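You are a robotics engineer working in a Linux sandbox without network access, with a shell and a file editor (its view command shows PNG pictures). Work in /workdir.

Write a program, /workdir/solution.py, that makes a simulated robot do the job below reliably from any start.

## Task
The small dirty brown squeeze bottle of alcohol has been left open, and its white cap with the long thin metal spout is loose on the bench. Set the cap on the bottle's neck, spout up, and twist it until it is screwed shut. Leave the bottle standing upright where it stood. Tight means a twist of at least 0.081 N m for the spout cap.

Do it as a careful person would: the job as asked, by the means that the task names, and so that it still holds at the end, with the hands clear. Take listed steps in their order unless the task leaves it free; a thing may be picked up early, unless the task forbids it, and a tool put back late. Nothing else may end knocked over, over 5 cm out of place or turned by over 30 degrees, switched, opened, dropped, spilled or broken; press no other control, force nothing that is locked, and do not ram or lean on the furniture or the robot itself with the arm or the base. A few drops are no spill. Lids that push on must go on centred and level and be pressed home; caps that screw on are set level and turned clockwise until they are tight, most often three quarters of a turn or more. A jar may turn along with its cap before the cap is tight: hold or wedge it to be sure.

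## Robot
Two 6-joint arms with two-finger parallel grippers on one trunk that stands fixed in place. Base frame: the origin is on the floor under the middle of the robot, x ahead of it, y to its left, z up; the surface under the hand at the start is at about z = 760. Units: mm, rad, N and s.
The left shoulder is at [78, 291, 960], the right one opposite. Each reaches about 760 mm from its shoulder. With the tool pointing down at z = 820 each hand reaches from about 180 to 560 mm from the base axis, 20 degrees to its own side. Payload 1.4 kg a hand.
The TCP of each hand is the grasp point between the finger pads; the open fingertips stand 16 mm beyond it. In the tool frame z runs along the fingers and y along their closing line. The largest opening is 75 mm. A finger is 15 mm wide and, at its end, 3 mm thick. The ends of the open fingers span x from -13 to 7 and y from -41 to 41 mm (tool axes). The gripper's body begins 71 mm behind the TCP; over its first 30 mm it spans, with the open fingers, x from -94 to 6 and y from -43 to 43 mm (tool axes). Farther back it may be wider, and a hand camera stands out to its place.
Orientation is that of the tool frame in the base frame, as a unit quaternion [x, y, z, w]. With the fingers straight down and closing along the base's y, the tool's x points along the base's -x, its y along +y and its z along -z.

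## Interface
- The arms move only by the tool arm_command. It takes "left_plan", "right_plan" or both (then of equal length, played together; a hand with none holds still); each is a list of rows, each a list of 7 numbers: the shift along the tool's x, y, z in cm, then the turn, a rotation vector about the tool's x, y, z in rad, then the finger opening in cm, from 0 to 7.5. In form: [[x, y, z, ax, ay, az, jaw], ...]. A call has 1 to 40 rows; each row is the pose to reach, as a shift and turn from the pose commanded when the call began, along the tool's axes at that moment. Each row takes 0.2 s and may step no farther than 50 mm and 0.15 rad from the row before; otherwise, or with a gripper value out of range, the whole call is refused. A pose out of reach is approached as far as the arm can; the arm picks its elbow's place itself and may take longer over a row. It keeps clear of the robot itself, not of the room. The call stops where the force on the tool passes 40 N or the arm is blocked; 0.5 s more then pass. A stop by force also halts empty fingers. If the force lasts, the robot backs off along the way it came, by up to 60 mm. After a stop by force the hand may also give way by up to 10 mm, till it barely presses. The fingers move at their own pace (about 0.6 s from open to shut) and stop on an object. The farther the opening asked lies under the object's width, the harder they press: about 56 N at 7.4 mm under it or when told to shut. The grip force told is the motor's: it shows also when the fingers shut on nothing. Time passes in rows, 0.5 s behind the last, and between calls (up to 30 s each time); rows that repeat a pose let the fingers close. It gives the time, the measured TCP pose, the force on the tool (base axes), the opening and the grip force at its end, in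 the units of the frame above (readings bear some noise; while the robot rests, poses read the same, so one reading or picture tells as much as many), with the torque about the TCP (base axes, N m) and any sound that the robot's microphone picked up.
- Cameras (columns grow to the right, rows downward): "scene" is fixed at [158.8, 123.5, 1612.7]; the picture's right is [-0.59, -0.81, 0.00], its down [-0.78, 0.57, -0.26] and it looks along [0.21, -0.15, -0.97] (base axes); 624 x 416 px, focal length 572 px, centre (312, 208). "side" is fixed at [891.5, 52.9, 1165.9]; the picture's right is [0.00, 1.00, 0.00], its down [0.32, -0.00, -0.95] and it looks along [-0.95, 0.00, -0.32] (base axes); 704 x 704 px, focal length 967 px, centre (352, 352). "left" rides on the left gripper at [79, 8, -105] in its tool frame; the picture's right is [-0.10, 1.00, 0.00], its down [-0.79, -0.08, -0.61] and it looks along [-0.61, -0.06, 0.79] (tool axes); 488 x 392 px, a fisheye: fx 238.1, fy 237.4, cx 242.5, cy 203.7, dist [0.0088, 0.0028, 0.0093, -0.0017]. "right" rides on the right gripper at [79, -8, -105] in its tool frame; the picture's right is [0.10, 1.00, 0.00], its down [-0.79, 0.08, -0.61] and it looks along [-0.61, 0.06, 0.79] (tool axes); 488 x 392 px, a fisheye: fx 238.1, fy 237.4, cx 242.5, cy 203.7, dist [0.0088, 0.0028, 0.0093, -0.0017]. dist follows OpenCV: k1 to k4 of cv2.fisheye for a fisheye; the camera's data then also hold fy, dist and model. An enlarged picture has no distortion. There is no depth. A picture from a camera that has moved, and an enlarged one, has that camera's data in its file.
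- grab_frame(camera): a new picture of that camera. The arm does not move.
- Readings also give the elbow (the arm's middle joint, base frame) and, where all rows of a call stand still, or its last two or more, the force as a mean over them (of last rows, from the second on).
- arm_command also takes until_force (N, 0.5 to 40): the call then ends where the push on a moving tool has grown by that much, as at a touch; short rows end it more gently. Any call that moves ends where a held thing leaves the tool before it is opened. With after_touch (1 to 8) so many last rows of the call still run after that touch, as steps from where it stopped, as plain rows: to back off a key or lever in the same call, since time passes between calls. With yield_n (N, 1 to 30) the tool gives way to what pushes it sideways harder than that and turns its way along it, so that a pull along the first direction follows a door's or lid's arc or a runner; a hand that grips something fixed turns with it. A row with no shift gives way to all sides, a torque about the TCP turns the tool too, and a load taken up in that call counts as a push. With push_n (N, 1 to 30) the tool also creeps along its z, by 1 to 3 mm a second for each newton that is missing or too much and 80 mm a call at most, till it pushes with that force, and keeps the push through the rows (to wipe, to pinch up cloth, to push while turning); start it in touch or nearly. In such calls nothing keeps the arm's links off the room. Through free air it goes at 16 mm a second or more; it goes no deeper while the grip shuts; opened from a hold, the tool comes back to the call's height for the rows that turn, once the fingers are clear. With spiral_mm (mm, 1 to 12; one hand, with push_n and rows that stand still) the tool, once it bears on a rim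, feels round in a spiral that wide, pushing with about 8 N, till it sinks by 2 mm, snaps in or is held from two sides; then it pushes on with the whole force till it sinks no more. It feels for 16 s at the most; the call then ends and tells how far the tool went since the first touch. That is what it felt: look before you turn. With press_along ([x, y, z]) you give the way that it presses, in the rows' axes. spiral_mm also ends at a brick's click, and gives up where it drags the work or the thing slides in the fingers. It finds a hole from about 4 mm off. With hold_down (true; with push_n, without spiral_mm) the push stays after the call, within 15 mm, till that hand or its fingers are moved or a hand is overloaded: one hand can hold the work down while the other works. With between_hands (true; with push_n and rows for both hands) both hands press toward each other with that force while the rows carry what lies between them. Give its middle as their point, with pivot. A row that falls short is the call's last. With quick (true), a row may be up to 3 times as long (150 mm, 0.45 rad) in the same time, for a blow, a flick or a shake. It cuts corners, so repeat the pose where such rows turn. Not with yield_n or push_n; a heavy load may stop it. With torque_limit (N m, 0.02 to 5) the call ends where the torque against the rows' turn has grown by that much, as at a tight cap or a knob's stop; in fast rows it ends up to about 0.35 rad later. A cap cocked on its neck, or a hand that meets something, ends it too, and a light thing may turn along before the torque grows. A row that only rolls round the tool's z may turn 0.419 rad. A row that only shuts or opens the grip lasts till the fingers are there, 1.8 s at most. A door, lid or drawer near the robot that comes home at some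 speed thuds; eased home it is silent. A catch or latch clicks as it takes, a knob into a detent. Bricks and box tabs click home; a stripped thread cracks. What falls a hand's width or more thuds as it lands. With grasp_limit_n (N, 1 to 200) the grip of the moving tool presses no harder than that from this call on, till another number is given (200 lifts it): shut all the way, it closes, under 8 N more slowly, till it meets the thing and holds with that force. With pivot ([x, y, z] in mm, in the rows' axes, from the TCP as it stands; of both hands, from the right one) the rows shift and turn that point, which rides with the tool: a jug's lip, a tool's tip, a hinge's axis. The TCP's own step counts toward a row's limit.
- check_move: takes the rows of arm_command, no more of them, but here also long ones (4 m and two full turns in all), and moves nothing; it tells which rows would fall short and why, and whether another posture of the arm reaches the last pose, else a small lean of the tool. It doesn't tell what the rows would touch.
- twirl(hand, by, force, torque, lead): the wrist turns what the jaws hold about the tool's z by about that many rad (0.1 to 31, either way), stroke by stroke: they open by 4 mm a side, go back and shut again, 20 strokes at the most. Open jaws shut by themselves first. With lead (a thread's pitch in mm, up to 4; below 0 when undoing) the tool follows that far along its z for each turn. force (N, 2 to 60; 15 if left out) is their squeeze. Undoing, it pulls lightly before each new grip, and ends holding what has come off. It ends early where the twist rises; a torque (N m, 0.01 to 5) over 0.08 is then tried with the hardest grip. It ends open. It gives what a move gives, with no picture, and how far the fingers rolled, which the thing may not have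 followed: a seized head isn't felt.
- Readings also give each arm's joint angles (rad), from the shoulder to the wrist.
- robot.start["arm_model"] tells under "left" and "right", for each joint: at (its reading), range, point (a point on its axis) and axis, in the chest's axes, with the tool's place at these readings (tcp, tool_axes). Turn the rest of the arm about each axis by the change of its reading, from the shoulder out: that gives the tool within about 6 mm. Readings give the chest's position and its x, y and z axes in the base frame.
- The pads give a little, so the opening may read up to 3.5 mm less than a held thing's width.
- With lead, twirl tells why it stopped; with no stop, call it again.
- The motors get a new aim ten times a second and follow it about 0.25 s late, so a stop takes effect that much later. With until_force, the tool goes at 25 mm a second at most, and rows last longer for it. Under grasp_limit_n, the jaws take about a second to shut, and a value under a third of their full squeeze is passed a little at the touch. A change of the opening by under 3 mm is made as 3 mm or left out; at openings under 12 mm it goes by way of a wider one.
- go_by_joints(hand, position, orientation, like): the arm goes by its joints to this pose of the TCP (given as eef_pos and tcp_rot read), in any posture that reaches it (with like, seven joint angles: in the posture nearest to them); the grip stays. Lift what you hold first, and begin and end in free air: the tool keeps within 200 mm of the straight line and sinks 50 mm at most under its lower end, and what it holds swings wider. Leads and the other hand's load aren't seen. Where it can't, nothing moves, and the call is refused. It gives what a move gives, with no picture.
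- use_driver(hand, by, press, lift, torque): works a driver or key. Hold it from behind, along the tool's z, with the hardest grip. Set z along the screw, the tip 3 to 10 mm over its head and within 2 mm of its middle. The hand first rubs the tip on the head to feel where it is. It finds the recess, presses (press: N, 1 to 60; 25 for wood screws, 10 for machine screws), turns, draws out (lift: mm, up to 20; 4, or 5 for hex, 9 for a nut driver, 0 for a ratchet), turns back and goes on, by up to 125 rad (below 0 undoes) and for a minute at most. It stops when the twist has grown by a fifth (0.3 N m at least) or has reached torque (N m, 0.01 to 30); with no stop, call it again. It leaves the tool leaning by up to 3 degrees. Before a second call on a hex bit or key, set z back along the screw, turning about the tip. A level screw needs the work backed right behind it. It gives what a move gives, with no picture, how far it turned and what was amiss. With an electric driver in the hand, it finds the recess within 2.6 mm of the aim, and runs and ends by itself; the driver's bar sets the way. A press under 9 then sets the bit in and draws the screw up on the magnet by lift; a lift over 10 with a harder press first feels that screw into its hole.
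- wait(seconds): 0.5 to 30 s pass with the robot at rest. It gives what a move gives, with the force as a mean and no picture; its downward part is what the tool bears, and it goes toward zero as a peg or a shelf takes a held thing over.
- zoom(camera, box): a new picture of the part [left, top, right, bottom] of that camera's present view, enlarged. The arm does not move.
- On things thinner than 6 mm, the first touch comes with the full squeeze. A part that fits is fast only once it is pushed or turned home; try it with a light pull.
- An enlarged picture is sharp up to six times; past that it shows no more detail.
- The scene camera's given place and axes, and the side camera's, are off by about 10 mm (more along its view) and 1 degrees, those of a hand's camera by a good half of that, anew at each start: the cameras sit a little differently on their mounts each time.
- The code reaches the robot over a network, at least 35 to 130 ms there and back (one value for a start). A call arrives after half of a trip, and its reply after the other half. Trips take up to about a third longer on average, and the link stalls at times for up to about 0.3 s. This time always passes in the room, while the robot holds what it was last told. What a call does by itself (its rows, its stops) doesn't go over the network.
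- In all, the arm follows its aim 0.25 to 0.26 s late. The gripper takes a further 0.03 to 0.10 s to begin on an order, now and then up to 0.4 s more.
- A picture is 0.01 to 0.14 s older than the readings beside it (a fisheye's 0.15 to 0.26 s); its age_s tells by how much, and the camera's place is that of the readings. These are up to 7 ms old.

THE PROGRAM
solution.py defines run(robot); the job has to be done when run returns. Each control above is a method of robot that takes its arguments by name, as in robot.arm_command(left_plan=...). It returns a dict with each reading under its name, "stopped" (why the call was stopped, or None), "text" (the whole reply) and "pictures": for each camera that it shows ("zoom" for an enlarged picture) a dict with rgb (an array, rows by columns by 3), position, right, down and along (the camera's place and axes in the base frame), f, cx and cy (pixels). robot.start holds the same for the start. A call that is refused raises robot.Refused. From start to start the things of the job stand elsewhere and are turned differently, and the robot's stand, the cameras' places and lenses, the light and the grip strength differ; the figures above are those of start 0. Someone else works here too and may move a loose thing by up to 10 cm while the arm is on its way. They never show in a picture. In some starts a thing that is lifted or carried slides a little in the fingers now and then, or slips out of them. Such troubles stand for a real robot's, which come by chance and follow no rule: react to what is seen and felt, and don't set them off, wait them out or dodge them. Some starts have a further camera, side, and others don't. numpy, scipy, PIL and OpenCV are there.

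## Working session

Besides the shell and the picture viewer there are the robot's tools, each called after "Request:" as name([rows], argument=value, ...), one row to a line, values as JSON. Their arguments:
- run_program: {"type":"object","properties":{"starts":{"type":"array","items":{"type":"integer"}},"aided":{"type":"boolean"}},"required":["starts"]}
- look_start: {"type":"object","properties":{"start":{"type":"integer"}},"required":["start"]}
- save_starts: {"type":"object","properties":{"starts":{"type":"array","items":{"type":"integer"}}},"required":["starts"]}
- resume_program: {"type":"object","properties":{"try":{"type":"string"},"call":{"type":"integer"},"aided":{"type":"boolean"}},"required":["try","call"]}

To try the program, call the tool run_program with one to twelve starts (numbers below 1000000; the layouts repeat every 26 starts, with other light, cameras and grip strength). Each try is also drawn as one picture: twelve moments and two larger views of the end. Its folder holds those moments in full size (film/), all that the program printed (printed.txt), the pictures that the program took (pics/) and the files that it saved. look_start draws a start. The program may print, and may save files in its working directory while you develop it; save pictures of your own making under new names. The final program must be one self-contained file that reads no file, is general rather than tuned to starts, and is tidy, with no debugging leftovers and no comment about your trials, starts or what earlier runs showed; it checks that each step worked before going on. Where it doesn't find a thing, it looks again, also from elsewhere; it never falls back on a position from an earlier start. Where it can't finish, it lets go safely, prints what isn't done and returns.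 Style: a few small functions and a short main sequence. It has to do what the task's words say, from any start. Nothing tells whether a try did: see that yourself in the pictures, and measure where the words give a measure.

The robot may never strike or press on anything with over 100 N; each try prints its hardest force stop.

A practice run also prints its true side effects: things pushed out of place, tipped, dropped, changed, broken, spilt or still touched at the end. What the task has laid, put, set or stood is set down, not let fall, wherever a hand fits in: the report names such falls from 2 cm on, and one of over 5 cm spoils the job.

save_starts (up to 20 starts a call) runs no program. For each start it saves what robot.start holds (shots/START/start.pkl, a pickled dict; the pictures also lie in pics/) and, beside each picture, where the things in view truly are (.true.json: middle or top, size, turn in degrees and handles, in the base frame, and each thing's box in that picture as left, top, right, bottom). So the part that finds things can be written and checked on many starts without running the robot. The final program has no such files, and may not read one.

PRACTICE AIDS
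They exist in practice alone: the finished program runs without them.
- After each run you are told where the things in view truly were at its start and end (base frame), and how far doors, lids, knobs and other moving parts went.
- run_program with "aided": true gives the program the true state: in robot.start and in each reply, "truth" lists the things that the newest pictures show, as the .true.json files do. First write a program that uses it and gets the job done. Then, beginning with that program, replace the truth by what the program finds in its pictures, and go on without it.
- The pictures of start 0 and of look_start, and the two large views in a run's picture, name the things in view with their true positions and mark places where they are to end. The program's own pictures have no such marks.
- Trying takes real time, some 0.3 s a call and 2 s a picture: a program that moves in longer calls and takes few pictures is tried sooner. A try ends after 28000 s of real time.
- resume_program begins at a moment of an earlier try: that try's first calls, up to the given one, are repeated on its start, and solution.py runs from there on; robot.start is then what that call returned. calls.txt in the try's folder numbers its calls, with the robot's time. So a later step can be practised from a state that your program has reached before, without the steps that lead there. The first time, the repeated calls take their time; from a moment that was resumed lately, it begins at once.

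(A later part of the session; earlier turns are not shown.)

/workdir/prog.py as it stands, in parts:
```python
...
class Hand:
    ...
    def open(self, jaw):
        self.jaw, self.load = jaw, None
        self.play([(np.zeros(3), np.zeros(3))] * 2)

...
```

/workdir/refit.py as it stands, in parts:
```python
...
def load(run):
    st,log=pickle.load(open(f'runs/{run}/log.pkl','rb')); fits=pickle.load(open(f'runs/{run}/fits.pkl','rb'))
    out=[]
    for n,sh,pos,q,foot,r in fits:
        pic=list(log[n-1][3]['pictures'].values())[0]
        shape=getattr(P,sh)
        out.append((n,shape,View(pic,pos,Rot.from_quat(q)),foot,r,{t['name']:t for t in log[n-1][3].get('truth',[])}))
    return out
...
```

Request:
run_program(starts=[2092,2093,2094,2095,2096,2097,2098,2099,2100,2101,2102,2103])

```text
start 2092: the program ran to its end; ended at 406 s after 288 calls; force stops 0; side effects: none; picture: runs/063_start2092/film.png
truly, at the start (base frame, mm): alcohol squeeze bottle middle [418.0, 23.0, 802.0], turned -131.0 degrees; bottle side middle [409.0, 12.0, 797.0], slid to -0.0 (shut 0.0, open 5.0); spout cap middle [360.0, 60.0, 782.0], turned 90.0 degrees; star screwdriver middle [547.0, 124.0, 822.0], turned 90.0 degrees; flat screwdriver middle [547.0, 148.0, 822.0], turned 90.0 degrees; three-wing screwdriver middle [547.0, 172.0, 822.0], turned 90.0 degrees; screwdriver rack middle [545.0, 135.0, 794.0], turned 90.0 degrees; customer phone middle [582.0, -58.0, 764.0], turned 88.0 degrees; customer phone middle [585.0, -145.0, 764.0], turned 92.0 degrees; replacement battery middle [585.0, 30.0, 762.0], turned 93.0 degrees; bottle cap middle [610.0, 265.0, 872.0], turned 30.0 degrees; bit case lid middle [582.0, -265.0, 780.0], turned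 to -0.0 degrees (shut 0.0, open 110.0); bit case middle [580.0, -265.0, 769.0], turned 90.0 degrees
truly, at the end (base frame, mm): alcohol squeeze bottle middle [418.0, 22.0, 802.0], turned -173.0 degrees; three-wing screwdriver middle [547.0, 172.0, 822.0], turned 90.0 degrees; soldering iron middle [555.0, 433.0, 798.0], turned 90.0 degrees; flat screwdriver middle [547.0, 148.0, 822.0], turned 90.0 degrees; spout cap middle [418.0, 22.0, 867.0], turned 131.0 degrees; bottle cap middle [610.0, 265.0, 872.0], turned 30.0 degrees; star screwdriver middle [547.0, 124.0, 822.0], turned 90.0 degrees; iron rest middle [555.0, 460.0, 781.0], turned 90.0 degrees; bottle side middle [403.0, 20.0, 797.0], slid to -0.0 (shut 0.0, open 5.0); screwdriver rack middle [545.0, 135.0, 794.0], turned 90.0 degrees; solder reel middle [560.0, -370.0, 774.0], turned 110.0 degrees; alcohol refill bottle middle [610.0, 265.0, 817.0], turned 30.0 degrees; bottle cap middle [640.0, 345.0, 892.0], turned 30.0 degrees; distilled water bottle middle [640.0, 345.0, 827.0], turned 30.0 degrees; bit case lid middle [582.0, -265.0, 780.0], turned to -0.0 degrees (shut 0.0, open 110.0); bit case middle [580.0, -265.0, 769.0], turned 90.0 degrees
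truly, parts that move: bottle side slides from 0 (shut) to 5 (open) mm: -0 at the start, -0 to 2.3 on the way, -0 at the end; bit case lid turns from 0 (shut) to 110 (open) degrees: -0 at the start, -0 to -0 on the way, -0 at the end
Done: the cap is screwed tight and the bottle stands where it stood.

start 2093: the program ran to its end; ended at 321 s after 239 calls; force stops 0; side effects: none; picture: runs/063_start2093/film.png
truly, at the start (base frame, mm): alcohol squeeze bottle middle [482.0, -54.0, 802.0], turned -73.0 degrees; bottle side middle [486.0, -67.0, 797.0], slid to -0.0 (shut 0.0, open 5.0); spout cap middle [460.0, 10.0, 782.0], turned 90.0 degrees; flat screwdriver middle [647.0, 98.0, 822.0], turned 90.0 degrees; star screwdriver middle [647.0, 74.0, 822.0], turned 90.0 degrees; three-wing screwdriver middle [647.0, 122.0, 822.0], turned 90.0 degrees; screwdriver rack middle [645.0, 85.0, 794.0], turned 90.0 degrees
truly, at the end (base frame, mm): alcohol squeeze bottle middle [478.0, -53.0, 802.0], turned -73.0 degrees; spout cap middle [478.0, -53.0, 867.0], turned 164.0 degrees; bottle side middle [482.0, -67.0, 797.0], slid to -0.0 (shut 0.0, open 5.0); soldering iron middle [655.0, 383.0, 798.0], turned 90.0 degrees; iron rest middle [655.0, 410.0, 781.0], turned 90.0 degrees; three-wing screwdriver middle [647.0, 122.0, 822.0], turned 90.0 degrees; solder reel middle [660.0, -420.0, 774.0], turned 110.0 degrees; bit case lid middle [682.0, -315.0, 780.0], turned to -0.0 degrees (shut 0.0, open 110.0)
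truly, parts that move: bottle side slides from 0 (shut) to 5 (open) mm: -0 at the start, -0 to -0 on the way, -0 at the end; bit case lid turns from 0 (shut) to 110 (open) degrees: -0 at the start, -0 to -0 on the way, -0 at the end
Done: the cap is screwed tight and the bottle stands where it stood.

start 2094: the program ran to its end; ended at 330 s after 242 calls; force stops 0; side effects: none; picture: runs/063_start2094/film.png
truly, at the start (base frame, mm): alcohol squeeze bottle middle [433.0, -57.0, 802.0], turned 177.0 degrees; spout cap middle [360.0, -40.0, 782.0], turned 90.0 degrees; bottle side middle [419.0, -56.0, 797.0], slid to -0.0 (shut 0.0, open 5.0); three-wing screwdriver middle [547.0, 72.0, 822.0], turned 90.0 degrees; flat screwdriver middle [547.0, 48.0, 822.0], turned 90.0 degrees; star screwdriver middle [547.0, 24.0, 822.0], turned 90.0 degrees; screwdriver rack middle [545.0, 35.0, 794.0], turned 90.0 degrees; bottle cap middle [610.0, 165.0, 872.0], turned 30.0 degrees; customer phone middle [582.0, -158.0, 764.0], turned 88.0 degrees; customer phone middle [585.0, -245.0, 764.0], turned 92.0 degrees; replacement battery middle [585.0, -70.0, 762.0], turned 93.0 degrees; alcohol refill bottle middle [610.0, 165.0, 817.0], turned 30.0 degrees; bit case lid middle [582.0, -365.0, 780.0], turned to -0.0 degrees (shut 0.0, open 110.0); bit case middle [580.0, -365.0, 769.0], turned 90.0 degrees; bottle cap middle [640.0, 245.0, 892.0], turned 30.0 degrees; parts tray middle [640.0, 55.0, 767.0], turned 90.0 degrees
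truly, at the end (base frame, mm): alcohol squeeze bottle middle [437.0, -59.0, 802.0], turned 171.0 degrees; soldering iron middle [555.0, 333.0, 798.0], turned 90.0 degrees; iron rest middle [555.0, 360.0, 781.0], turned 90.0 degrees; spout cap middle [437.0, -59.0, 867.0], turned 175.0 degrees; bottle side middle [423.0, -57.0, 797.0], slid to -0.0 (shut 0.0, open 5.0); bit case lid middle [582.0, -365.0, 780.0], turned to -0.0 degrees (shut 0.0, open 110.0); solder reel middle [560.0, -470.0, 774.0], turned 110.0 degrees; bit case middle [580.0, -365.0, 769.0], turned 90.0 degrees; bottle cap middle [610.0, 165.0, 872.0], turned 30.0 degrees; bottle cap middle [640.0, 245.0, 892.0], turned 30.0 degrees; three-wing screwdriver middle [547.0, 72.0, 822.0], turned 90.0 degrees; customer phone middle [585.0, -245.0, 764.0], turned 92.0 degrees; alcohol refill bottle middle [610.0, 165.0, 817.0], turned 30.0 degrees; distilled water bottle middle [640.0, 245.0, 827.0], turned 30.0 degrees; flat screwdriver middle [547.0, 48.0, 822.0], turned 90.0 degrees; soldering dial middle [647.0, 451.0, 844.0], turned to 0.0 degrees (shut 0.0, open 180.0)
truly, parts that move: bottle side slides from 0 (shut) to 5 (open) mm: -0 at the start, -0 to 2.3 on the way, -0 at the end; bit case lid turns from 0 (shut) to 110 (open) degrees: -0 at the start, -0 to -0 on the way, -0 at the end; soldering dial turns from 0 (shut) to 180 (open) degrees: 0 at the start, 0 to 0 on the way, 0 at the end
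Done: the cap is screwed tight and the bottle stands where it stood.

start 2095: the program ran to its end; ended at 412 s after 309 calls; force stops 0; side effects: none; picture: runs/063_start2095/film.png
truly, at the start (base frame, mm): alcohol squeeze bottle middle [464.0, -200.0, 802.0], turned 177.0 degrees; spout cap middle [360.0, -40.0, 782.0], turned 90.0 degrees; bottle side middle [450.0, -199.0, 797.0], slid to -0.0 (shut 0.0, open 5.0); star screwdriver middle [547.0, 24.0, 822.0], turned 90.0 degrees; flat screwdriver middle [547.0, 48.0, 822.0], turned 90.0 degrees; three-wing screwdriver middle [547.0, 72.0, 822.0], turned 90.0 degrees; screwdriver rack middle [545.0, 35.0, 794.0], turned 90.0 degrees; customer phone middle [585.0, -245.0, 764.0], turned 92.0 degrees; bit case lid middle [581.0, -365.0, 780.0], turned to -0.0 degrees (shut 0.0, open 110.0); bit case middle [580.0, -365.0, 769.0], turned 90.0 degrees; customer phone middle [582.0, -158.0, 764.0], turned 88.0 degrees; bottle cap middle [610.0, 165.0, 872.0], turned 30.0 degrees; replacement battery middle [585.0, -70.0, 762.0], turned 93.0 degrees; solder reel middle [560.0, -470.0, 774.0], turned 110.0 degrees; jar lid middle [675.0, -340.0, 832.0], turned 100.0 degrees; alcohol refill bottle middle [610.0, 165.0, 817.0], turned 30.0 degrees
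truly, at the end (base frame, mm): alcohol squeeze bottle middle [467.0, -203.0, 802.0], turned 148.0 degrees; spout cap middle [467.0, -203.0, 867.0], turned 129.0 degrees; bottle side middle [455.0, -196.0, 797.0], slid to -0.0 (shut 0.0, open 5.0); bit case lid middle [581.0, -365.0, 780.0], turned to -0.0 degrees (shut 0.0, open 110.0); iron rest middle [555.0, 360.0, 781.0], turned 90.0 degrees; bit case middle [580.0, -365.0, 769.0], turned 90.0 degrees; solder reel middle [560.0, -470.0, 774.0], turned 110.0 degrees; customer phone middle [585.0, -245.0, 764.0], turned 92.0 degrees; customer phone middle [582.0, -158.0, 764.0], turned 88.0 degrees; bottle cap middle [610.0, 165.0, 872.0], turned 30.0 degrees; bottle cap middle [640.0, 245.0, 892.0], turned 30.0 degrees; three-wing screwdriver middle [547.0, 72.0, 822.0], turned 90.0 degrees; distilled water bottle middle [640.0, 245.0, 827.0], turned 30.0 degrees; jar lid middle [675.0, -340.0, 832.0], turned 100.0 degrees; flat screwdriver middle [547.0, 48.0, 822.0], turned 90.0 degrees; soldering dial middle [647.0, 451.0, 844.0], turned to 0.0 degrees (shut 0.0, open 180.0)
truly, parts that move: bottle side slides from 0 (shut) to 5 (open) mm: -0 at the start, -0 to 2.3 on the way, -0 at the end; bit case lid turns from 0 (shut) to 110 (open) degrees: -0 at the start, -0 to -0 on the way, -0 at the end; soldering dial turns from 0 (shut) to 180 (open) degrees: 0 at the start, 0 to 0 on the way, 0 at the end
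Done: the cap is screwed tight and the bottle stands where it stood.

start 2096: the program ran to its end; ended at 432 s after 298 calls; force stops 0; side effects: none; picture: runs/063_start2096/film.png
truly, at the start (base frame, mm): alcohol squeeze bottle middle [445.0, -69.0, 802.0], turned 167.0 degrees; spout cap middle [360.0, -40.0, 782.0], turned 90.0 degrees; bottle side middle [431.0, -66.0, 797.0], slid to -0.0 (shut 0.0, open 5.0); flat screwdriver middle [547.0, 48.0, 822.0], turned 90.0 degrees; three-wing screwdriver middle [547.0, 72.0, 822.0], turned 90.0 degrees; star screwdriver middle [547.0, 24.0, 822.0], turned 90.0 degrees; screwdriver rack middle [545.0, 35.0, 794.0], turned 90.0 degrees; customer phone middle [582.0, -158.0, 764.0], turned 88.0 degrees; customer phone middle [585.0, -245.0, 764.0], turned 92.0 degrees; bottle cap middle [610.0, 165.0, 872.0], turned 30.0 degrees; replacement battery middle [585.0, -70.0, 762.0], turned 93.0 degrees; bit case lid middle [582.0, -365.0, 780.0], turned to -0.0 degrees (shut 0.0, open 110.0); alcohol refill bottle middle [610.0, 165.0, 817.0], turned 30.0 degrees; bit case middle [580.0, -365.0, 769.0], turned 90.0 degrees; bottle cap middle [640.0, 245.0, 892.0], turned 30.0 degrees
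truly, at the end (base frame, mm): alcohol squeeze bottle middle [450.0, -73.0, 802.0], turned 165.0 degrees; soldering iron middle [555.0, 333.0, 798.0], turned 90.0 degrees; spout cap middle [450.0, -73.0, 867.0], turned 172.0 degrees; iron rest middle [555.0, 360.0, 781.0], turned 90.0 degrees; bottle side middle [436.0, -69.0, 797.0], slid to -0.0 (shut 0.0, open 5.0); bit case lid middle [582.0, -365.0, 780.0], turned to -0.0 degrees (shut 0.0, open 110.0); bit case middle [580.0, -365.0, 769.0], turned 90.0 degrees; solder reel middle [560.0, -470.0, 774.0], turned 110.0 degrees; customer phone middle [585.0, -245.0, 764.0], turned 92.0 degrees; bottle cap middle [640.0, 245.0, 892.0], turned 30.0 degrees; bottle cap middle [610.0, 165.0, 872.0], turned 30.0 degrees; soldering dial middle [647.0, 451.0, 844.0], turned to 0.0 degrees (shut 0.0, open 180.0); distilled water bottle middle [640.0, 245.0, 827.0], turned 30.0 degrees; customer phone middle [583.0, -157.0, 764.0], turned 88.0 degrees; three-wing screwdriver middle [547.0, 72.0, 822.0], turned 90.0 degrees; alcohol refill bottle middle [610.0, 165.0, 817.0], turned 30.0 degrees
truly, parts that move: bottle side slides from 0 (shut) to 5 (open) mm: -0 at the start, -0 to 2 on the way, -0 at the end; bit case lid turns from 0 (shut) to 110 (open) degrees: -0 at the start, -0 to -0 on the way, -0 at the end; soldering dial turns from 0 (shut) to 180 (open) degrees: 0 at the start, 0 to 0 on the way, 0 at the end
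Done: the cap is screwed tight and the bottle stands where it stood.

start 2097: the program ran to its end; ended at 308 s after 241 calls; force stops 0; side effects: none; picture: runs/063_start2097/film.png
truly, at the start (base frame, mm): alcohol squeeze bottle middle [412.0, -9.0, 802.0], turned 125.0 degrees; bottle side middle [404.0, 3.0, 797.0], slid to -0.0 (shut 0.0, open 5.0); spout cap middle [360.0, 10.0, 782.0], turned 90.0 degrees; flat screwdriver middle [547.0, 98.0, 822.0], turned 90.0 degrees; star screwdriver middle [547.0, 74.0, 822.0], turned 90.0 degrees; three-wing screwdriver middle [547.0, 122.0, 822.0], turned 90.0 degrees; customer phone middle [582.0, -108.0, 764.0], turned 88.0 degrees; customer phone middle [585.0, -195.0, 764.0], turned 92.0 degrees; screwdriver rack middle [545.0, 85.0, 794.0], turned 90.0 degrees; replacement battery middle [585.0, -20.0, 762.0], turned 93.0 degrees; bit case lid middle [582.0, -315.0, 780.0], turned to -0.0 degrees (shut 0.0, open 110.0); bit case middle [580.0, -315.0, 769.0], turned 90.0 degrees; bottle cap middle [610.0, 215.0, 872.0], turned 30.0 degrees; alcohol refill bottle middle [610.0, 215.0, 817.0], turned 30.0 degrees; solder reel middle [560.0, -420.0, 774.0], turned 110.0 degrees
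truly, at the end (base frame, mm): alcohol squeeze bottle middle [409.0, -11.0, 802.0], turned 121.0 degrees; soldering iron middle [555.0, 383.0, 798.0], turned 90.0 degrees; iron rest middle [555.0, 410.0, 781.0], turned 90.0 degrees; solder reel middle [560.0, -420.0, 774.0], turned 110.0 degrees; bit case lid middle [582.0, -315.0, 780.0], turned to -0.0 degrees (shut 0.0, open 110.0); spout cap middle [409.0, -11.0, 867.0], turned 179.0 degrees; bit case middle [580.0, -315.0, 769.0], turned 90.0 degrees; bottle cap middle [610.0, 215.0, 872.0], turned 30.0 degrees; bottle cap middle [640.0, 295.0, 892.0], turned 30.0 degrees; three-wing screwdriver middle [547.0, 122.0, 822.0], turned 90.0 degrees; bottle side middle [401.0, 1.0, 797.0], slid to -0.0 (shut 0.0, open 5.0); alcohol refill bottle middle [610.0, 215.0, 817.0], turned 30.0 degrees; customer phone middle [585.0, -195.0, 764.0], turned 92.0 degrees; flat screwdriver middle [547.0, 98.0, 822.0], turned 90.0 degrees; distilled water bottle middle [640.0, 295.0, 827.0], turned 30.0 degrees; soldering iron cord middle [554.0, 592.0, 764.0]
truly, parts that move: bottle side slides from 0 (shut) to 5 (open) mm: -0 at the start, -0 to -0 on the way, -0 at the end; bit case lid turns from 0 (shut) to 110 (open) degrees: -0 at the start, -0 to -0 on the way, -0 at the end
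Done: the cap is screwed tight and the bottle stands where it stood.

start 2098: the program ran to its end; ended at 341 s after 254 calls; force stops 0; side effects: none; picture: runs/063_start2098/film.png
truly, at the start (base frame, mm): alcohol squeeze bottle middle [497.0, -229.0, 802.0], turned -47.0 degrees; spout cap middle [410.0, -40.0, 782.0], turned 90.0 degrees; bottle side middle [507.0, -239.0, 797.0], slid to -0.0 (shut 0.0, open 5.0); star screwdriver middle [597.0, 24.0, 822.0], turned 90.0 degrees; flat screwdriver middle [597.0, 48.0, 822.0], turned 90.0 degrees; three-wing screwdriver middle [597.0, 72.0, 822.0], turned 90.0 degrees; screwdriver rack middle [595.0, 35.0, 794.0], turned 90.0 degrees; customer phone middle [635.0, -245.0, 764.0], turned 92.0 degrees; bit case lid middle [631.0, -365.0, 780.0], turned to -0.0 degrees (shut 0.0, open 110.0); bit case middle [630.0, -365.0, 769.0], turned 90.0 degrees; customer phone middle [632.0, -158.0, 764.0], turned 88.0 degrees; bottle cap middle [660.0, 165.0, 872.0], turned 30.0 degrees; solder reel middle [610.0, -470.0, 774.0], turned 110.0 degrees; replacement battery middle [635.0, -70.0, 762.0], turned 93.0 degrees
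truly, at the end (base frame, mm): alcohol squeeze bottle middle [498.0, -228.0, 802.0], turned -42.0 degrees; spout cap middle [498.0, -228.0, 867.0], turned 157.0 degrees; bottle side middle [508.0, -237.0, 797.0], slid to -0.0 (shut 0.0, open 5.0); soldering iron middle [605.0, 333.0, 798.0], turned 90.0 degrees; iron rest middle [605.0, 360.0, 781.0], turned 90.0 degrees; bottle cap middle [660.0, 165.0, 872.0], turned 30.0 degrees; bit case lid middle [631.0, -365.0, 780.0], turned to -0.0 degrees (shut 0.0, open 110.0); bottle cap middle [690.0, 245.0, 892.0], turned 30.0 degrees; solder reel middle [610.0, -470.0, 774.0], turned 110.0 degrees; three-wing screwdriver middle [597.0, 72.0, 822.0], turned 90.0 degrees; bit case middle [630.0, -365.0, 769.0], turned 90.0 degrees; soldering iron cord middle [604.0, 542.0, 764.0]; alcohol refill bottle middle [660.0, 165.0, 817.0], turned 30.0 degrees; flat screwdriver middle [597.0, 48.0, 822.0], turned 90.0 degrees
truly, parts that move: bottle side slides from 0 (shut) to 5 (open) mm: -0 at the start, -0 to 1.6 on the way, -0 at the end; bit case lid turns from 0 (shut) to 110 (open) degrees: -0 at the start, -0 to -0 on the way, -0 at the end
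Done: the cap is screwed tight and the bottle stands where it stood.

start 2099: the program ran to its end; ended at 329 s after 249 calls; force stops 0; side effects: none; picture: runs/063_start2099/film.png
truly, at the start (base frame, mm): alcohol squeeze bottle middle [426.0, -66.0, 802.0], turned 80.0 degrees; spout cap middle [360.0, 10.0, 782.0], turned 90.0 degrees; bottle side middle [429.0, -52.0, 797.0], slid to -0.0 (shut 0.0, open 5.0); flat screwdriver middle [547.0, 98.0, 822.0], turned 90.0 degrees; star screwdriver middle [547.0, 74.0, 822.0], turned 90.0 degrees; three-wing screwdriver middle [547.0, 122.0, 822.0], turned 90.0 degrees; screwdriver rack middle [545.0, 85.0, 794.0], turned 90.0 degrees; customer phone middle [582.0, -108.0, 764.0], turned 88.0 degrees; customer phone middle [585.0, -195.0, 764.0], turned 92.0 degrees; bottle cap middle [610.0, 215.0, 872.0], turned 30.0 degrees; bit case lid middle [582.0, -315.0, 780.0], turned to -0.0 degrees (shut 0.0, open 110.0); replacement battery middle [585.0, -20.0, 762.0], turned 93.0 degrees; bit case middle [580.0, -315.0, 769.0], turned 90.0 degrees; alcohol refill bottle middle [610.0, 215.0, 817.0], turned 30.0 degrees; solder reel middle [560.0, -420.0, 774.0], turned 110.0 degrees; jar lid middle [675.0, -290.0, 832.0], turned 100.0 degrees
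truly, at the end (base frame, mm): alcohol squeeze bottle middle [423.0, -63.0, 802.0], turned 89.0 degrees; soldering iron middle [555.0, 383.0, 798.0], turned 90.0 degrees; spout cap middle [423.0, -63.0, 867.0], turned -178.0 degrees; iron rest middle [555.0, 410.0, 781.0], turned 90.0 degrees; solder reel middle [560.0, -420.0, 774.0], turned 110.0 degrees; bit case lid middle [582.0, -315.0, 780.0], turned to -0.0 degrees (shut 0.0, open 110.0); bottle side middle [423.0, -49.0, 797.0], slid to -0.0 (shut 0.0, open 5.0); bit case middle [580.0, -315.0, 769.0], turned 90.0 degrees; bottle cap middle [610.0, 215.0, 872.0], turned 30.0 degrees; three-wing screwdriver middle [547.0, 122.0, 822.0], turned 90.0 degrees; bottle cap middle [640.0, 295.0, 892.0], turned 30.0 degrees; flat screwdriver middle [547.0, 98.0, 822.0], turned 90.0 degrees; alcohol refill bottle middle [610.0, 215.0, 817.0], turned 30.0 degrees; distilled water bottle middle [640.0, 295.0, 827.0], turned 30.0 degrees; customer phone middle [585.0, -195.0, 764.0], turned 92.0 degrees; star screwdriver middle [547.0, 74.0, 822.0], turned 90.0 degrees
truly, parts that move: bottle side slides from 0 (shut) to 5 (open) mm: -0 at the start, -0 to -0 on the way, -0 at the end; bit case lid turns from 0 (shut) to 110 (open) degrees: -0 at the start, -0 to -0 on the way, -0 at the end
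Done: the cap is screwed tight and the bottle stands where it stood.

start 2100: the program ran to its end; ended at 330 s after 257 calls; force stops 0; side effects: none; picture: runs/063_start2100/film.png
truly, at the start (base frame, mm): alcohol squeeze bottle middle [436.0, -95.0, 802.0], turned 97.0 degrees; bottle side middle [434.0, -81.0, 797.0], slid to -0.0 (shut 0.0, open 5.0); spout cap middle [410.0, 60.0, 782.0], turned 90.0 degrees; star screwdriver middle [597.0, 124.0, 822.0], turned 90.0 degrees; flat screwdriver middle [597.0, 148.0, 822.0], turned 90.0 degrees; three-wing screwdriver middle [597.0, 172.0, 822.0], turned 90.0 degrees; screwdriver rack middle [595.0, 135.0, 794.0], turned 90.0 degrees; bottle cap middle [660.0, 265.0, 872.0], turned 30.0 degrees; customer phone middle [635.0, -145.0, 764.0], turned 92.0 degrees; replacement battery middle [635.0, 30.0, 762.0], turned 93.0 degrees; bit case lid middle [632.0, -265.0, 780.0], turned to -0.0 degrees (shut 0.0, open 110.0); customer phone middle [632.0, -58.0, 764.0], turned 88.0 degrees; alcohol refill bottle middle [660.0, 265.0, 817.0], turned 30.0 degrees; bit case middle [630.0, -265.0, 769.0], turned 90.0 degrees; solder reel middle [610.0, -370.0, 774.0], turned 110.0 degrees; parts tray middle [690.0, 155.0, 767.0], turned 90.0 degrees
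truly, at the end (base frame, mm): alcohol squeeze bottle middle [438.0, -93.0, 802.0], turned 82.0 degrees; spout cap middle [438.0, -93.0, 867.0], turned 147.0 degrees; bottle side middle [440.0, -79.0, 797.0], slid to -0.0 (shut 0.0, open 5.0); three-wing screwdriver middle [597.0, 172.0, 822.0], turned 90.0 degrees; solder reel middle [610.0, -370.0, 774.0], turned 110.0 degrees; flat screwdriver middle [597.0, 148.0, 822.0], turned 90.0 degrees; soldering iron middle [605.0, 433.0, 798.0], turned 90.0 degrees; star screwdriver middle [597.0, 124.0, 822.0], turned 90.0 degrees; iron rest middle [605.0, 460.0, 781.0], turned 90.0 degrees; bit case lid middle [632.0, -265.0, 780.0], turned to -0.0 degrees (shut 0.0, open 110.0); bottle cap middle [660.0, 265.0, 872.0], turned 30.0 degrees; screwdriver rack middle [595.0, 135.0, 794.0], turned 90.0 degrees; bit case middle [630.0, -265.0, 769.0], turned 90.0 degrees; alcohol refill bottle middle [660.0, 265.0, 817.0], turned 30.0 degrees; bottle cap middle [690.0, 345.0, 892.0], turned 30.0 degrees
truly, parts that move: bottle side slides from 0 (shut) to 5 (open) mm: -0 at the start, -0 to -0 on the way, -0 at the end; bit case lid turns from 0 (shut) to 110 (open) degrees: -0 at the start, -0 to -0 on the way, -0 at the end
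Done: the cap is screwed tight and the bottle stands where it stood.

start 2101: the program ran to its end; ended at 322 s after 251 calls; force stops 0; side effects: none; picture: runs/063_start2101/film.png
truly, at the start (base frame, mm): alcohol squeeze bottle middle [378.0, -40.0, 802.0], turned -20.0 degrees; bottle side middle [392.0, -45.0, 797.0], slid to -0.0 (shut 0.0, open 5.0); spout cap middle [360.0, 60.0, 782.0], turned 90.0 degrees; star screwdriver middle [547.0, 124.0, 822.0], turned 90.0 degrees; flat screwdriver middle [547.0, 148.0, 822.0], turned 90.0 degrees; three-wing screwdriver middle [547.0, 172.0, 822.0], turned 90.0 degrees; screwdriver rack middle [545.0, 135.0, 794.0], turned 90.0 degrees; bottle cap middle [610.0, 265.0, 872.0], turned 30.0 degrees; customer phone middle [585.0, -145.0, 764.0], turned 92.0 degrees; customer phone middle [582.0, -58.0, 764.0], turned 88.0 degrees; bit case lid middle [582.0, -265.0, 780.0], turned to -0.0 degrees (shut 0.0, open 110.0); replacement battery middle [585.0, 30.0, 762.0], turned 93.0 degrees; alcohol refill bottle middle [610.0, 265.0, 817.0], turned 30.0 degrees; bit case middle [580.0, -265.0, 769.0], turned 90.0 degrees; parts tray middle [640.0, 155.0, 767.0], turned 90.0 degrees; bottle cap middle [640.0, 345.0, 892.0], turned 30.0 degrees
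truly, at the end (base frame, mm): alcohol squeeze bottle middle [376.0, -36.0, 802.0], turned -9.0 degrees; spout cap middle [376.0, -36.0, 867.0], turned -178.0 degrees; bottle side middle [390.0, -39.0, 797.0], slid to -0.0 (shut 0.0, open 5.0); solder reel middle [560.0, -370.0, 774.0], turned 110.0 degrees; soldering iron middle [555.0, 433.0, 798.0], turned 90.0 degrees; bit case lid middle [582.0, -265.0, 780.0], turned to -0.0 degrees (shut 0.0, open 110.0); three-wing screwdriver middle [547.0, 172.0, 822.0], turned 90.0 degrees; bit case middle [580.0, -265.0, 769.0], turned 90.0 degrees; iron rest middle [555.0, 460.0, 781.0], turned 90.0 degrees; flat screwdriver middle [547.0, 148.0, 822.0], turned 90.0 degrees; bottle cap middle [610.0, 265.0, 872.0], turned 30.0 degrees; star screwdriver middle [547.0, 124.0, 822.0], turned 90.0 degrees; bottle cap middle [640.0, 345.0, 892.0], turned 30.0 degrees; alcohol refill bottle middle [610.0, 265.0, 817.0], turned 30.0 degrees; screwdriver rack middle [545.0, 135.0, 794.0], turned 90.0 degrees; customer phone middle [585.0, -145.0, 764.0], turned 92.0 degrees
truly, parts that move: bottle side slides from 0 (shut) to 5 (open) mm: -0 at the start, -0 to 1.4 on the way, -0 at the end; bit case lid turns from 0 (shut) to 110 (open) degrees: -0 at the start, -0 to -0 on the way, -0 at the end
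Done: the cap is screwed tight and the bottle stands where it stood.

start 2102: the program ran to its end; ended at 328 s after 239 calls; force stops 0; side effects: none; picture: runs/063_start2102/film.png
truly, at the start (base frame, mm): alcohol squeeze bottle middle [423.0, -181.0, 802.0], turned -88.0 degrees; bottle side middle [424.0, -195.0, 797.0], slid to -0.0 (shut 0.0, open 5.0); spout cap middle [360.0, 10.0, 782.0], turned 90.0 degrees; star screwdriver middle [547.0, 74.0, 822.0], turned 90.0 degrees; flat screwdriver middle [547.0, 98.0, 822.0], turned 90.0 degrees; three-wing screwdriver middle [547.0, 122.0, 822.0], turned 90.0 degrees; screwdriver rack middle [545.0, 85.0, 794.0], turned 90.0 degrees; bit case lid middle [581.0, -315.0, 780.0], turned to -0.0 degrees (shut 0.0, open 110.0); customer phone middle [585.0, -195.0, 764.0], turned 92.0 degrees; bit case middle [580.0, -315.0, 769.0], turned 90.0 degrees; customer phone middle [582.0, -108.0, 764.0], turned 88.0 degrees; solder reel middle [560.0, -420.0, 774.0], turned 110.0 degrees; bottle cap middle [610.0, 215.0, 872.0], turned 30.0 degrees; jar lid middle [675.0, -290.0, 832.0], turned 100.0 degrees; replacement battery middle [585.0, -20.0, 762.0], turned 93.0 degrees; waste solvent jar middle [675.0, -290.0, 797.0], turned 100.0 degrees
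truly, at the end (base frame, mm): alcohol squeeze bottle middle [422.0, -179.0, 802.0], turned -87.0 degrees; spout cap middle [422.0, -179.0, 867.0], turned 162.0 degrees; bottle side middle [423.0, -193.0, 797.0], slid to -0.0 (shut 0.0, open 5.0); soldering iron middle [555.0, 383.0, 798.0], turned 90.0 degrees; iron rest middle [555.0, 410.0, 781.0], turned 90.0 degrees; solder reel middle [560.0, -420.0, 774.0], turned 110.0 degrees; bit case lid middle [581.0, -315.0, 780.0], turned to -0.0 degrees (shut 0.0, open 110.0); bit case middle [580.0, -315.0, 769.0], turned 90.0 degrees; bottle cap middle [610.0, 215.0, 872.0], turned 30.0 degrees; three-wing screwdriver middle [547.0, 122.0, 822.0], turned 90.0 degrees; bottle cap middle [640.0, 295.0, 892.0], turned 30.0 degrees; flat screwdriver middle [547.0, 98.0, 822.0], turned 90.0 degrees; alcohol refill bottle middle [610.0, 215.0, 817.0], turned 30.0 degrees; distilled water bottle middle [640.0, 295.0, 827.0], turned 30.0 degrees; customer phone middle [585.0, -195.0, 764.0], turned 92.0 degrees; star screwdriver middle [547.0, 74.0, 822.0], turned 90.0 degrees
truly, parts that move: bottle side slides from 0 (shut) to 5 (open) mm: -0 at the start, -0 to -0 on the way, -0 at the end; bit case lid turns from 0 (shut) to 110 (open) degrees: -0 at the start, -0 to -0 on the way, -0 at the end
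Done: the cap is screwed tight and the bottle stands where it stood.

start 2103: the program ran to its end; ended at 345 s after 252 calls; force stops 0; side effects: none; picture: runs/063_start2103/film.png
truly, at the start (base frame, mm): alcohol squeeze bottle middle [448.0, -132.0, 802.0], turned -44.0 degrees; spout cap middle [410.0, 10.0, 782.0], turned 90.0 degrees; bottle side middle [458.0, -142.0, 797.0], slid to -0.0 (shut 0.0, open 5.0); star screwdriver middle [597.0, 74.0, 822.0], turned 90.0 degrees; flat screwdriver middle [597.0, 98.0, 822.0], turned 90.0 degrees; three-wing screwdriver middle [597.0, 122.0, 822.0], turned 90.0 degrees; bit case lid middle [631.0, -315.0, 780.0], turned to -0.0 degrees (shut 0.0, open 110.0); bit case middle [630.0, -315.0, 769.0], turned 90.0 degrees; screwdriver rack middle [595.0, 85.0, 794.0], turned 90.0 degrees; solder reel middle [610.0, -420.0, 774.0], turned 110.0 degrees; customer phone middle [635.0, -195.0, 764.0], turned 92.0 degrees; customer phone middle [632.0, -108.0, 764.0], turned 88.0 degrees; jar lid middle [725.0, -290.0, 832.0], turned 100.0 degrees; replacement battery middle [635.0, -20.0, 762.0], turned 93.0 degrees
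truly, at the end (base frame, mm): alcohol squeeze bottle middle [451.0, -132.0, 802.0], turned -55.0 degrees; spout cap middle [451.0, -132.0, 867.0], turned 157.0 degrees; bottle side middle [459.0, -144.0, 797.0], slid to -0.0 (shut 0.0, open 5.0); soldering iron middle [605.0, 383.0, 798.0], turned 90.0 degrees; iron rest middle [605.0, 410.0, 781.0], turned 90.0 degrees; solder reel middle [610.0, -420.0, 774.0], turned 110.0 degrees; bit case lid middle [631.0, -315.0, 780.0], turned to -0.0 degrees (shut 0.0, open 110.0); bit case middle [630.0, -315.0, 769.0], turned 90.0 degrees; three-wing screwdriver middle [597.0, 122.0, 822.0], turned 90.0 degrees; bottle cap middle [660.0, 215.0, 872.0], turned 30.0 degrees; bottle cap middle [690.0, 295.0, 892.0], turned 30.0 degrees; flat screwdriver middle [597.0, 98.0, 822.0], turned 90.0 degrees; alcohol refill bottle middle [660.0, 215.0, 817.0], turned 30.0 degrees; customer phone middle [635.0, -195.0, 764.0], turned 92.0 degrees; star screwdriver middle [597.0, 74.0, 822.0], turned 90.0 degrees; distilled water bottle middle [690.0, 295.0, 827.0], turned 30.0 degrees
truly, parts that move: bottle side slides from 0 (shut) to 5 (open) mm: -0 at the start, -0 to 0.6 on the way, -0 at the end; bit case lid turns from 0 (shut) to 110 (open) degrees: -0 at the start, -0 to -0 on the way, -0 at the end
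Done: the cap is screwed tight and the bottle stands where it stood.
```

View /workdir/runs/063_start2096/film.png

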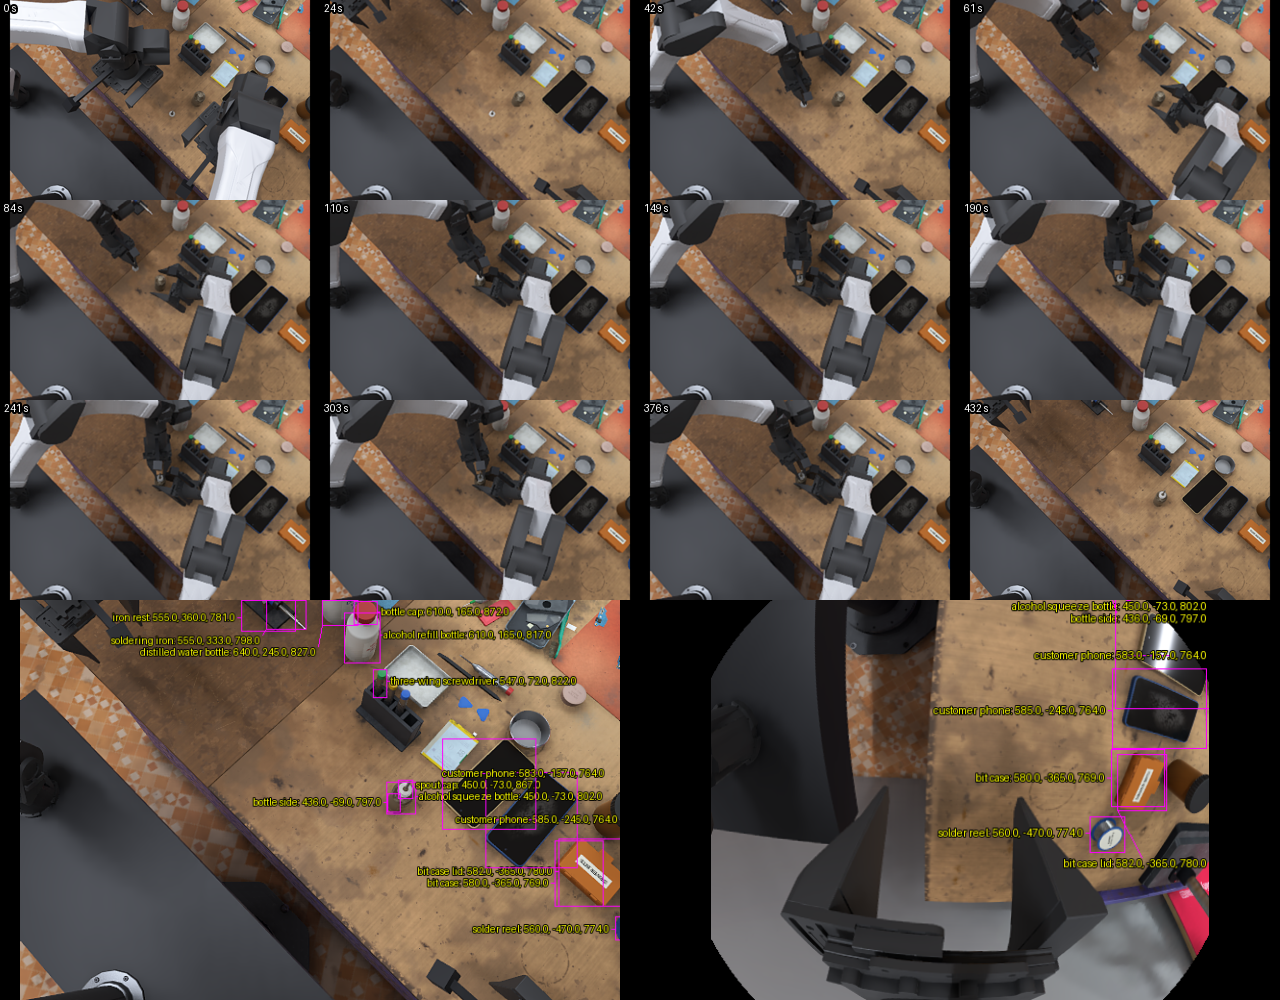

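```bash
cd /workdir && cat > ph.py <<'E'
import pickle,sys,glob,numpy as np
for d in sorted(sum([glob.glob(f'runs/{a}*') for a in sys.argv[1:]],[])):
    if not glob.glob(d+'/log.pkl'): continue
    st,log=pickle.load(open(d+'/log.pkl','rb'))
    seen=[]; out=[]
    for i,r in enumerate([st]+[x[3] for x in log]):
        for t in r.get('truth',[]):
            if t['name'] in ('alcohol squeeze bottle','spout cap','bottle side'): continue
            c=np.array(t['centre'],float)
            m=[s for s in seen if s[0]==t['name'] and np.linalg.norm(s[1]-c)<35]
            if not m: seen.append([t['name'],c])
            elif np.linalg.norm(m[0][1]-c)>0.05: out.append((i,t['name'],(c-m[0][1]).round(1).tolist())); m[0][1]=c
    print(d,out[:8])
E
python3 ph.py 062 061 059 058; python3 - <<'E'
import pickle
st,log=pickle.load(open('/workdir/runs/062_start81/log.pkl','rb'))
print([t for t in st['truth'] if 'phone' in t['name']])
E
```

```text
runs/058_start18 [(13, 'opening pick', [5.0, -34.0, 0.0]), (14, 'opening pick', [-5.0, 34.0, 0.0]), (14, 'opening pick', [5.0, -34.0, 0.0]), (15, 'opening pick', [-5.0, 34.0, 0.0]), (15, 'opening pick', [5.0, -34.0, 0.0]), (16, 'opening pick', [-5.0, 34.0, 0.0]), (16, 'opening pick', [5.0, -34.0, 0.0]), (17, 'opening pick', [-5.0, 34.0, 0.0])]
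runs/058_start39 [(13, 'opening pick', [5.0, -34.0, 0.0]), (14, 'opening pick', [-5.0, 34.0, 0.0]), (14, 'opening pick', [5.0, -34.0, 0.0]), (15, 'opening pick', [-5.0, 34.0, 0.0]), (15, 'opening pick', [5.0, -34.0, 0.0]), (16, 'opening pick', [-5.0, 34.0, 0.0]), (16, 'opening pick', [5.0, -34.0, 0.0]), (17, 'opening pick', [-5.0, 34.0, 0.0])]
runs/058_start55 [(13, 'opening pick', [5.0, -34.0, 0.0]), (14, 'opening pick', [-5.0, 34.0, 0.0]), (14, 'opening pick', [5.0, -34.0, 0.0]), (15, 'opening pick', [-5.0, 34.0, 0.0]), (15, 'opening pick', [5.0, -34.0, 0.0]), (16, 'opening pick', [-5.0, 34.0, 0.0]), (16, 'opening pick', [5.0, -34.0, 0.0]), (17, 'opening pick', [-5.0, 34.0, 0.0])]
runs/058_start555019 [(13, 'opening pick', [5.0, -34.0, 0.0]), (14, 'opening pick', [-5.0, 34.0, 0.0]), (14, 'opening pick', [5.0, -34.0, 0.0]), (15, 'opening pick', [-5.0, 34.0, 0.0]), (15, 'opening pick', [5.0, -34.0, 0.0]), (16, 'opening pick', [-5.0, 34.0, 0.0]), (16, 'opening pick', [5.0, -34.0, 0.0]), (17, 'opening pick', [-5.0, 34.0, 0.0])]
runs/058_start81 [(13, 'opening pick', [5.0, -34.0, 0.0]), (14, 'opening pick', [-5.0, 34.0, 0.0]), (14, 'opening pick', [5.0, -34.0, 0.0]), (15, 'opening pick', [-5.0, 34.0, 0.0]), (15, 'opening pick', [5.0, -34.0, 0.0]), (16, 'opening pick', [-5.0, 34.0, 0.0]), (16, 'opening pick', [5.0, -34.0, 0.0]), (17, 'opening pick', [-5.0, 34.0, 0.0])]
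runs/058_start94 [(13, 'opening pick', [5.0, -34.0, 0.0]), (14, 'opening pick', [-5.0, 34.0, 0.0]), (14, 'opening pick', [5.0, -34.0, 0.0]), (15, 'opening pick', [-5.0, 34.0, 0.0]), (15, 'opening pick', [5.0, -34.0, 0.0]), (16, 'opening pick', [-5.0, 34.0, 0.0]), (16, 'opening pick', [5.0, -34.0, 0.0]), (17, 'opening pick', [-5.0, 34.0, 0.0])]
runs/059_start1049 [(13, 'opening pick', [5.0, -34.0, 0.0]), (14, 'opening pick', [-5.0, 34.0, 0.0]), (14, 'opening pick', [5.0, -34.0, 0.0]), (15, 'opening pick', [-5.0, 34.0, 0.0]), (15, 'opening pick', [5.0, -34.0, 0.0]), (16, 'opening pick', [-5.0, 34.0, 0.0]), (16, 'opening pick', [5.0, -34.0, 0.0]), (17, 'opening pick', [-5.0, 34.0, 0.0])]
runs/059_start24 [(12, 'opening pick', [5.0, -34.0, 0.0]), (13, 'opening pick', [-5.0, 34.0, 0.0]), (13, 'opening pick', [5.0, -34.0, 0.0]), (14, 'opening pick', [-5.0, 34.0, 0.0]), (14, 'opening pick', [5.0, -34.0, 0.0]), (17, 'opening pick', [-5.0, 34.0, 0.0]), (17, 'opening pick', [5.0, -34.0, 0.0]), (18, 'opening pick', [-5.0, 34.0, 0.0])]
runs/059_start38 [(13, 'opening pick', [5.0, -34.0, 0.0]), (14, 'opening pick', [-5.0, 34.0, 0.0]), (14, 'opening pick', [5.0, -34.0, 0.0]), (15, 'opening pick', [-5.0, 34.0, 0.0]), (15, 'opening pick', [5.0, -34.0, 0.0]), (16, 'opening pick', [-5.0, 34.0, 0.0]), (16, 'opening pick', [5.0, -34.0, 0.0]), (17, 'opening pick', [-5.0, 34.0, 0.0])]
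runs/059_start46 [(13, 'opening pick', [5.0, -34.0, 0.0]), (14, 'opening pick', [-5.0, 34.0, 0.0]), (14, 'opening pick', [5.0, -34.0, 0.0]), (15, 'opening pick', [-5.0, 34.0, 0.0]), (15, 'opening pick', [5.0, -34.0, 0.0]), (16, 'opening pick', [-5.0, 34.0, 0.0]), (16, 'opening pick', [5.0, -34.0, 0.0]), (17, 'opening pick', [-5.0, 34.0, 0.0])]
runs/059_start49 [(13, 'opening pick', [5.0, -34.0, 0.0]), (14, 'opening pick', [-5.0, 34.0, 0.0]), (14, 'opening pick', [5.0, -34.0, 0.0]), (15, 'opening pick', [-5.0, 34.0, 0.0]), (15, 'opening pick', [5.0, -34.0, 0.0]), (16, 'opening pick', [-5.0, 34.0, 0.0]), (16, 'opening pick', [5.0, -34.0, 0.0]), (17, 'opening pick', [-5.0, 34.0, 0.0])]
runs/059_start60 [(13, 'opening pick', [5.0, -34.0, 0.0]), (14, 'opening pick', [-5.0, 34.0, 0.0]), (14, 'opening pick', [5.0, -34.0, 0.0]), (15, 'opening pick', [-5.0, 34.0, 0.0]), (15, 'opening pick', [5.0, -34.0, 0.0]), (16, 'opening pick', [-5.0, 34.0, 0.0]), (16, 'opening pick', [5.0, -34.0, 0.0]), (17, 'opening pick', [-5.0, 34.0, 0.0])]
runs/059_start61 [(13, 'opening pick', [5.0, -34.0, 0.0]), (14, 'opening pick', [-5.0, 34.0, 0.0]), (14, 'opening pick', [5.0, -34.0, 0.0]), (15, 'opening pick', [-5.0, 34.0, 0.0]), (15, 'opening pick', [5.0, -34.0, 0.0]), (16, 'opening pick', [-5.0, 34.0, 0.0]), (16, 'opening pick', [5.0, -34.0, 0.0]), (17, 'opening pick', [-5.0, 34.0, 0.0])]
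runs/059_start63 [(14, 'opening pick', [4.0, -34.0, 0.0]), (15, 'opening pick', [-4.0, 34.0, 0.0]), (15, 'opening pick', [4.0, -34.0, 0.0]), (16, 'opening pick', [-4.0, 34.0, 0.0]), (16, 'opening pick', [4.0, -34.0, 0.0]), (17, 'opening pick', [-4.0, 34.0, 0.0]), (17, 'opening pick', [4.0, -34.0, 0.0]), (18, 'opening pick', [-4.0, 34.0, 0.0])]
runs/059_start7 [(13, 'opening pick', [5.0, -34.0, 0.0]), (14, 'opening pick', [-5.0, 34.0, 0.0]), (14, 'opening pick', [5.0, -34.0, 0.0]), (15, 'opening pick', [-5.0, 34.0, 0.0]), (15, 'opening pick', [5.0, -34.0, 0.0]), (16, 'opening pick', [-5.0, 34.0, 0.0]), (16, 'opening pick', [5.0, -34.0, 0.0]), (17, 'opening pick', [-5.0, 34.0, 0.0])]
runs/059_start9 [(13, 'opening pick', [5.0, -34.0, 0.0]), (14, 'opening pick', [-5.0, 34.0, 0.0]), (14, 'opening pick', [5.0, -34.0, 0.0]), (15, 'opening pick', [-5.0, 34.0, 0.0]), (15, 'opening pick', [5.0, -34.0, 0.0]), (16, 'opening pick', [-5.0, 34.0, 0.0]), (16, 'opening pick', [5.0, -34.0, 0.0]), (17, 'opening pick', [-5.0, 34.0, 0.0])]
runs/059_start92 [(13, 'opening pick', [5.0, -34.0, 0.0]), (14, 'opening pick', [-5.0, 34.0, 0.0]), (14, 'opening pick', [5.0, -34.0, 0.0]), (15, 'opening pick', [-5.0, 34.0, 0.0]), (15, 'opening pick', [5.0, -34.0, 0.0]), (16, 'opening pick', [-5.0, 34.0, 0.0]), (16, 'opening pick', [5.0, -34.0, 0.0]), (17, 'opening pick', [-5.0, 34.0, 0.0])]
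runs/059_start99 [(8, 'opening pick', [4.0, -34.0, 0.0]), (13, 'opening pick', [-4.0, 34.0, 0.0]), (13, 'opening pick', [4.0, -34.0, 0.0]), (14, 'opening pick', [-4.0, 34.0, 0.0]), (14, 'opening pick', [4.0, -34.0, 0.0]), (15, 'opening pick', [-4.0, 34.0, 0.0]), (15, 'opening pick', [4.0, -34.0, 0.0]), (16, 'opening pick', [-4.0, 34.0, 0.0])]
runs/061_start2083 [(13, 'opening pick', [5.0, -34.0, 0.0]), (14, 'opening pick', [-5.0, 34.0, 0.0]), (14, 'opening pick', [5.0, -34.0, 0.0]), (15, 'opening pick', [-5.0, 34.0, 0.0]), (15, 'opening pick', [5.0, -34.0, 0.0]), (16, 'opening pick', [-5.0, 34.0, 0.0]), (16, 'opening pick', [5.0, -34.0, 0.0]), (17, 'opening pick', [-5.0, 34.0, 0.0])]
runs/061_start2084 [(13, 'opening pick', [5.0, -34.0, 0.0]), (14, 'opening pick', [-5.0, 34.0, 0.0]), (14, 'opening pick', [5.0, -34.0, 0.0]), (15, 'opening pick', [-5.0, 34.0, 0.0]), (15, 'opening pick', [5.0, -34.0, 0.0]), (16, 'opening pick', [-5.0, 34.0, 0.0]), (16, 'opening pick', [5.0, -34.0, 0.0]), (17, 'opening pick', [-5.0, 34.0, 0.0])]
runs/062_start2083 [(13, 'opening pick', [5.0, -34.0, 0.0]), (14, 'opening pick', [-5.0, 34.0, 0.0]), (14, 'opening pick', [5.0, -34.0, 0.0]), (15, 'opening pick', [-5.0, 34.0, 0.0]), (15, 'opening pick', [5.0, -34.0, 0.0]), (16, 'opening pick', [-5.0, 34.0, 0.0]), (16, 'opening pick', [5.0, -34.0, 0.0]), (17, 'opening pick', [-5.0, 34.0, 0.0])]
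runs/062_start2084 [(13, 'opening pick', [5.0, -34.0, 0.0]), (14, 'opening pick', [-5.0, 34.0, 0.0]), (14, 'opening pick', [5.0, -34.0, 0.0]), (15, 'opening pick', [-5.0, 34.0, 0.0]), (15, 'opening pick', [5.0, -34.0, 0.0]), (16, 'opening pick', [-5.0, 34.0, 0.0]), (16, 'opening pick', [5.0, -34.0, 0.0]), (17, 'opening pick', [-5.0, 34.0, 0.0])]
runs/062_start30 [(13, 'opening pick', [5.0, -34.0, 0.0]), (14, 'opening pick', [-5.0, 34.0, 0.0]), (14, 'opening pick', [5.0, -34.0, 0.0]), (15, 'opening pick', [-5.0, 34.0, 0.0]), (15, 'opening pick', [5.0, -34.0, 0.0]), (16, 'opening pick', [-5.0, 34.0, 0.0]), (16, 'opening pick', [5.0, -34.0, 0.0]), (17, 'opening pick', [-5.0, 34.0, 0.0])]
runs/062_start39 [(13, 'opening pick', [5.0, -34.0, 0.0]), (14, 'opening pick', [-5.0, 34.0, 0.0]), (14, 'opening pick', [5.0, -34.0, 0.0]), (15, 'opening pick', [-5.0, 34.0, 0.0]), (15, 'opening pick', [5.0, -34.0, 0.0]), (16, 'opening pick', [-5.0, 34.0, 0.0]), (16, 'opening pick', [5.0, -34.0, 0.0]), (17, 'opening pick', [-5.0, 34.0, 0.0])]
runs/062_start555019 [(13, 'opening pick', [5.0, -34.0, 0.0]), (14, 'opening pick', [-5.0, 34.0, 0.0]), (14, 'opening pick', [5.0, -34.0, 0.0]), (15, 'opening pick', [-5.0, 34.0, 0.0]), (15, 'opening pick', [5.0, -34.0, 0.0]), (16, 'opening pick', [-5.0, 34.0, 0.0]), (16, 'opening pick', [5.0, -34.0, 0.0]), (17, 'opening pick', [-5.0, 34.0, 0.0])]
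runs/062_start81 [(13, 'opening pick', [5.0, -34.0, 0.0]), (14, 'opening pick', [-5.0, 34.0, 0.0]), (14, 'opening pick', [5.0, -34.0, 0.0]), (15, 'opening pick', [-5.0, 34.0, 0.0]), (15, 'opening pick', [5.0, -34.0, 0.0]), (16, 'opening pick', [-5.0, 34.0, 0.0]), (16, 'opening pick', [5.0, -34.0, 0.0]), (17, 'opening pick', [-5.0, 34.0, 0.0])]
[{'name': 'customer phone', 'centre': [632.0, -158.0, 764.0], 'size': [74.0, 158.0, 8.0], 'yaw': 88.0, 'tilt': 0, 'foot_top_z': [760.0, 768.0]}, {'name': 'customer phone', 'centre': [635.0, -245.0, 764.0], 'size': [74.0, 158.0, 8.0], 'yaw': 92.0, 'tilt': 0, 'foot_top_z': [760.0, 768.0]}]
```

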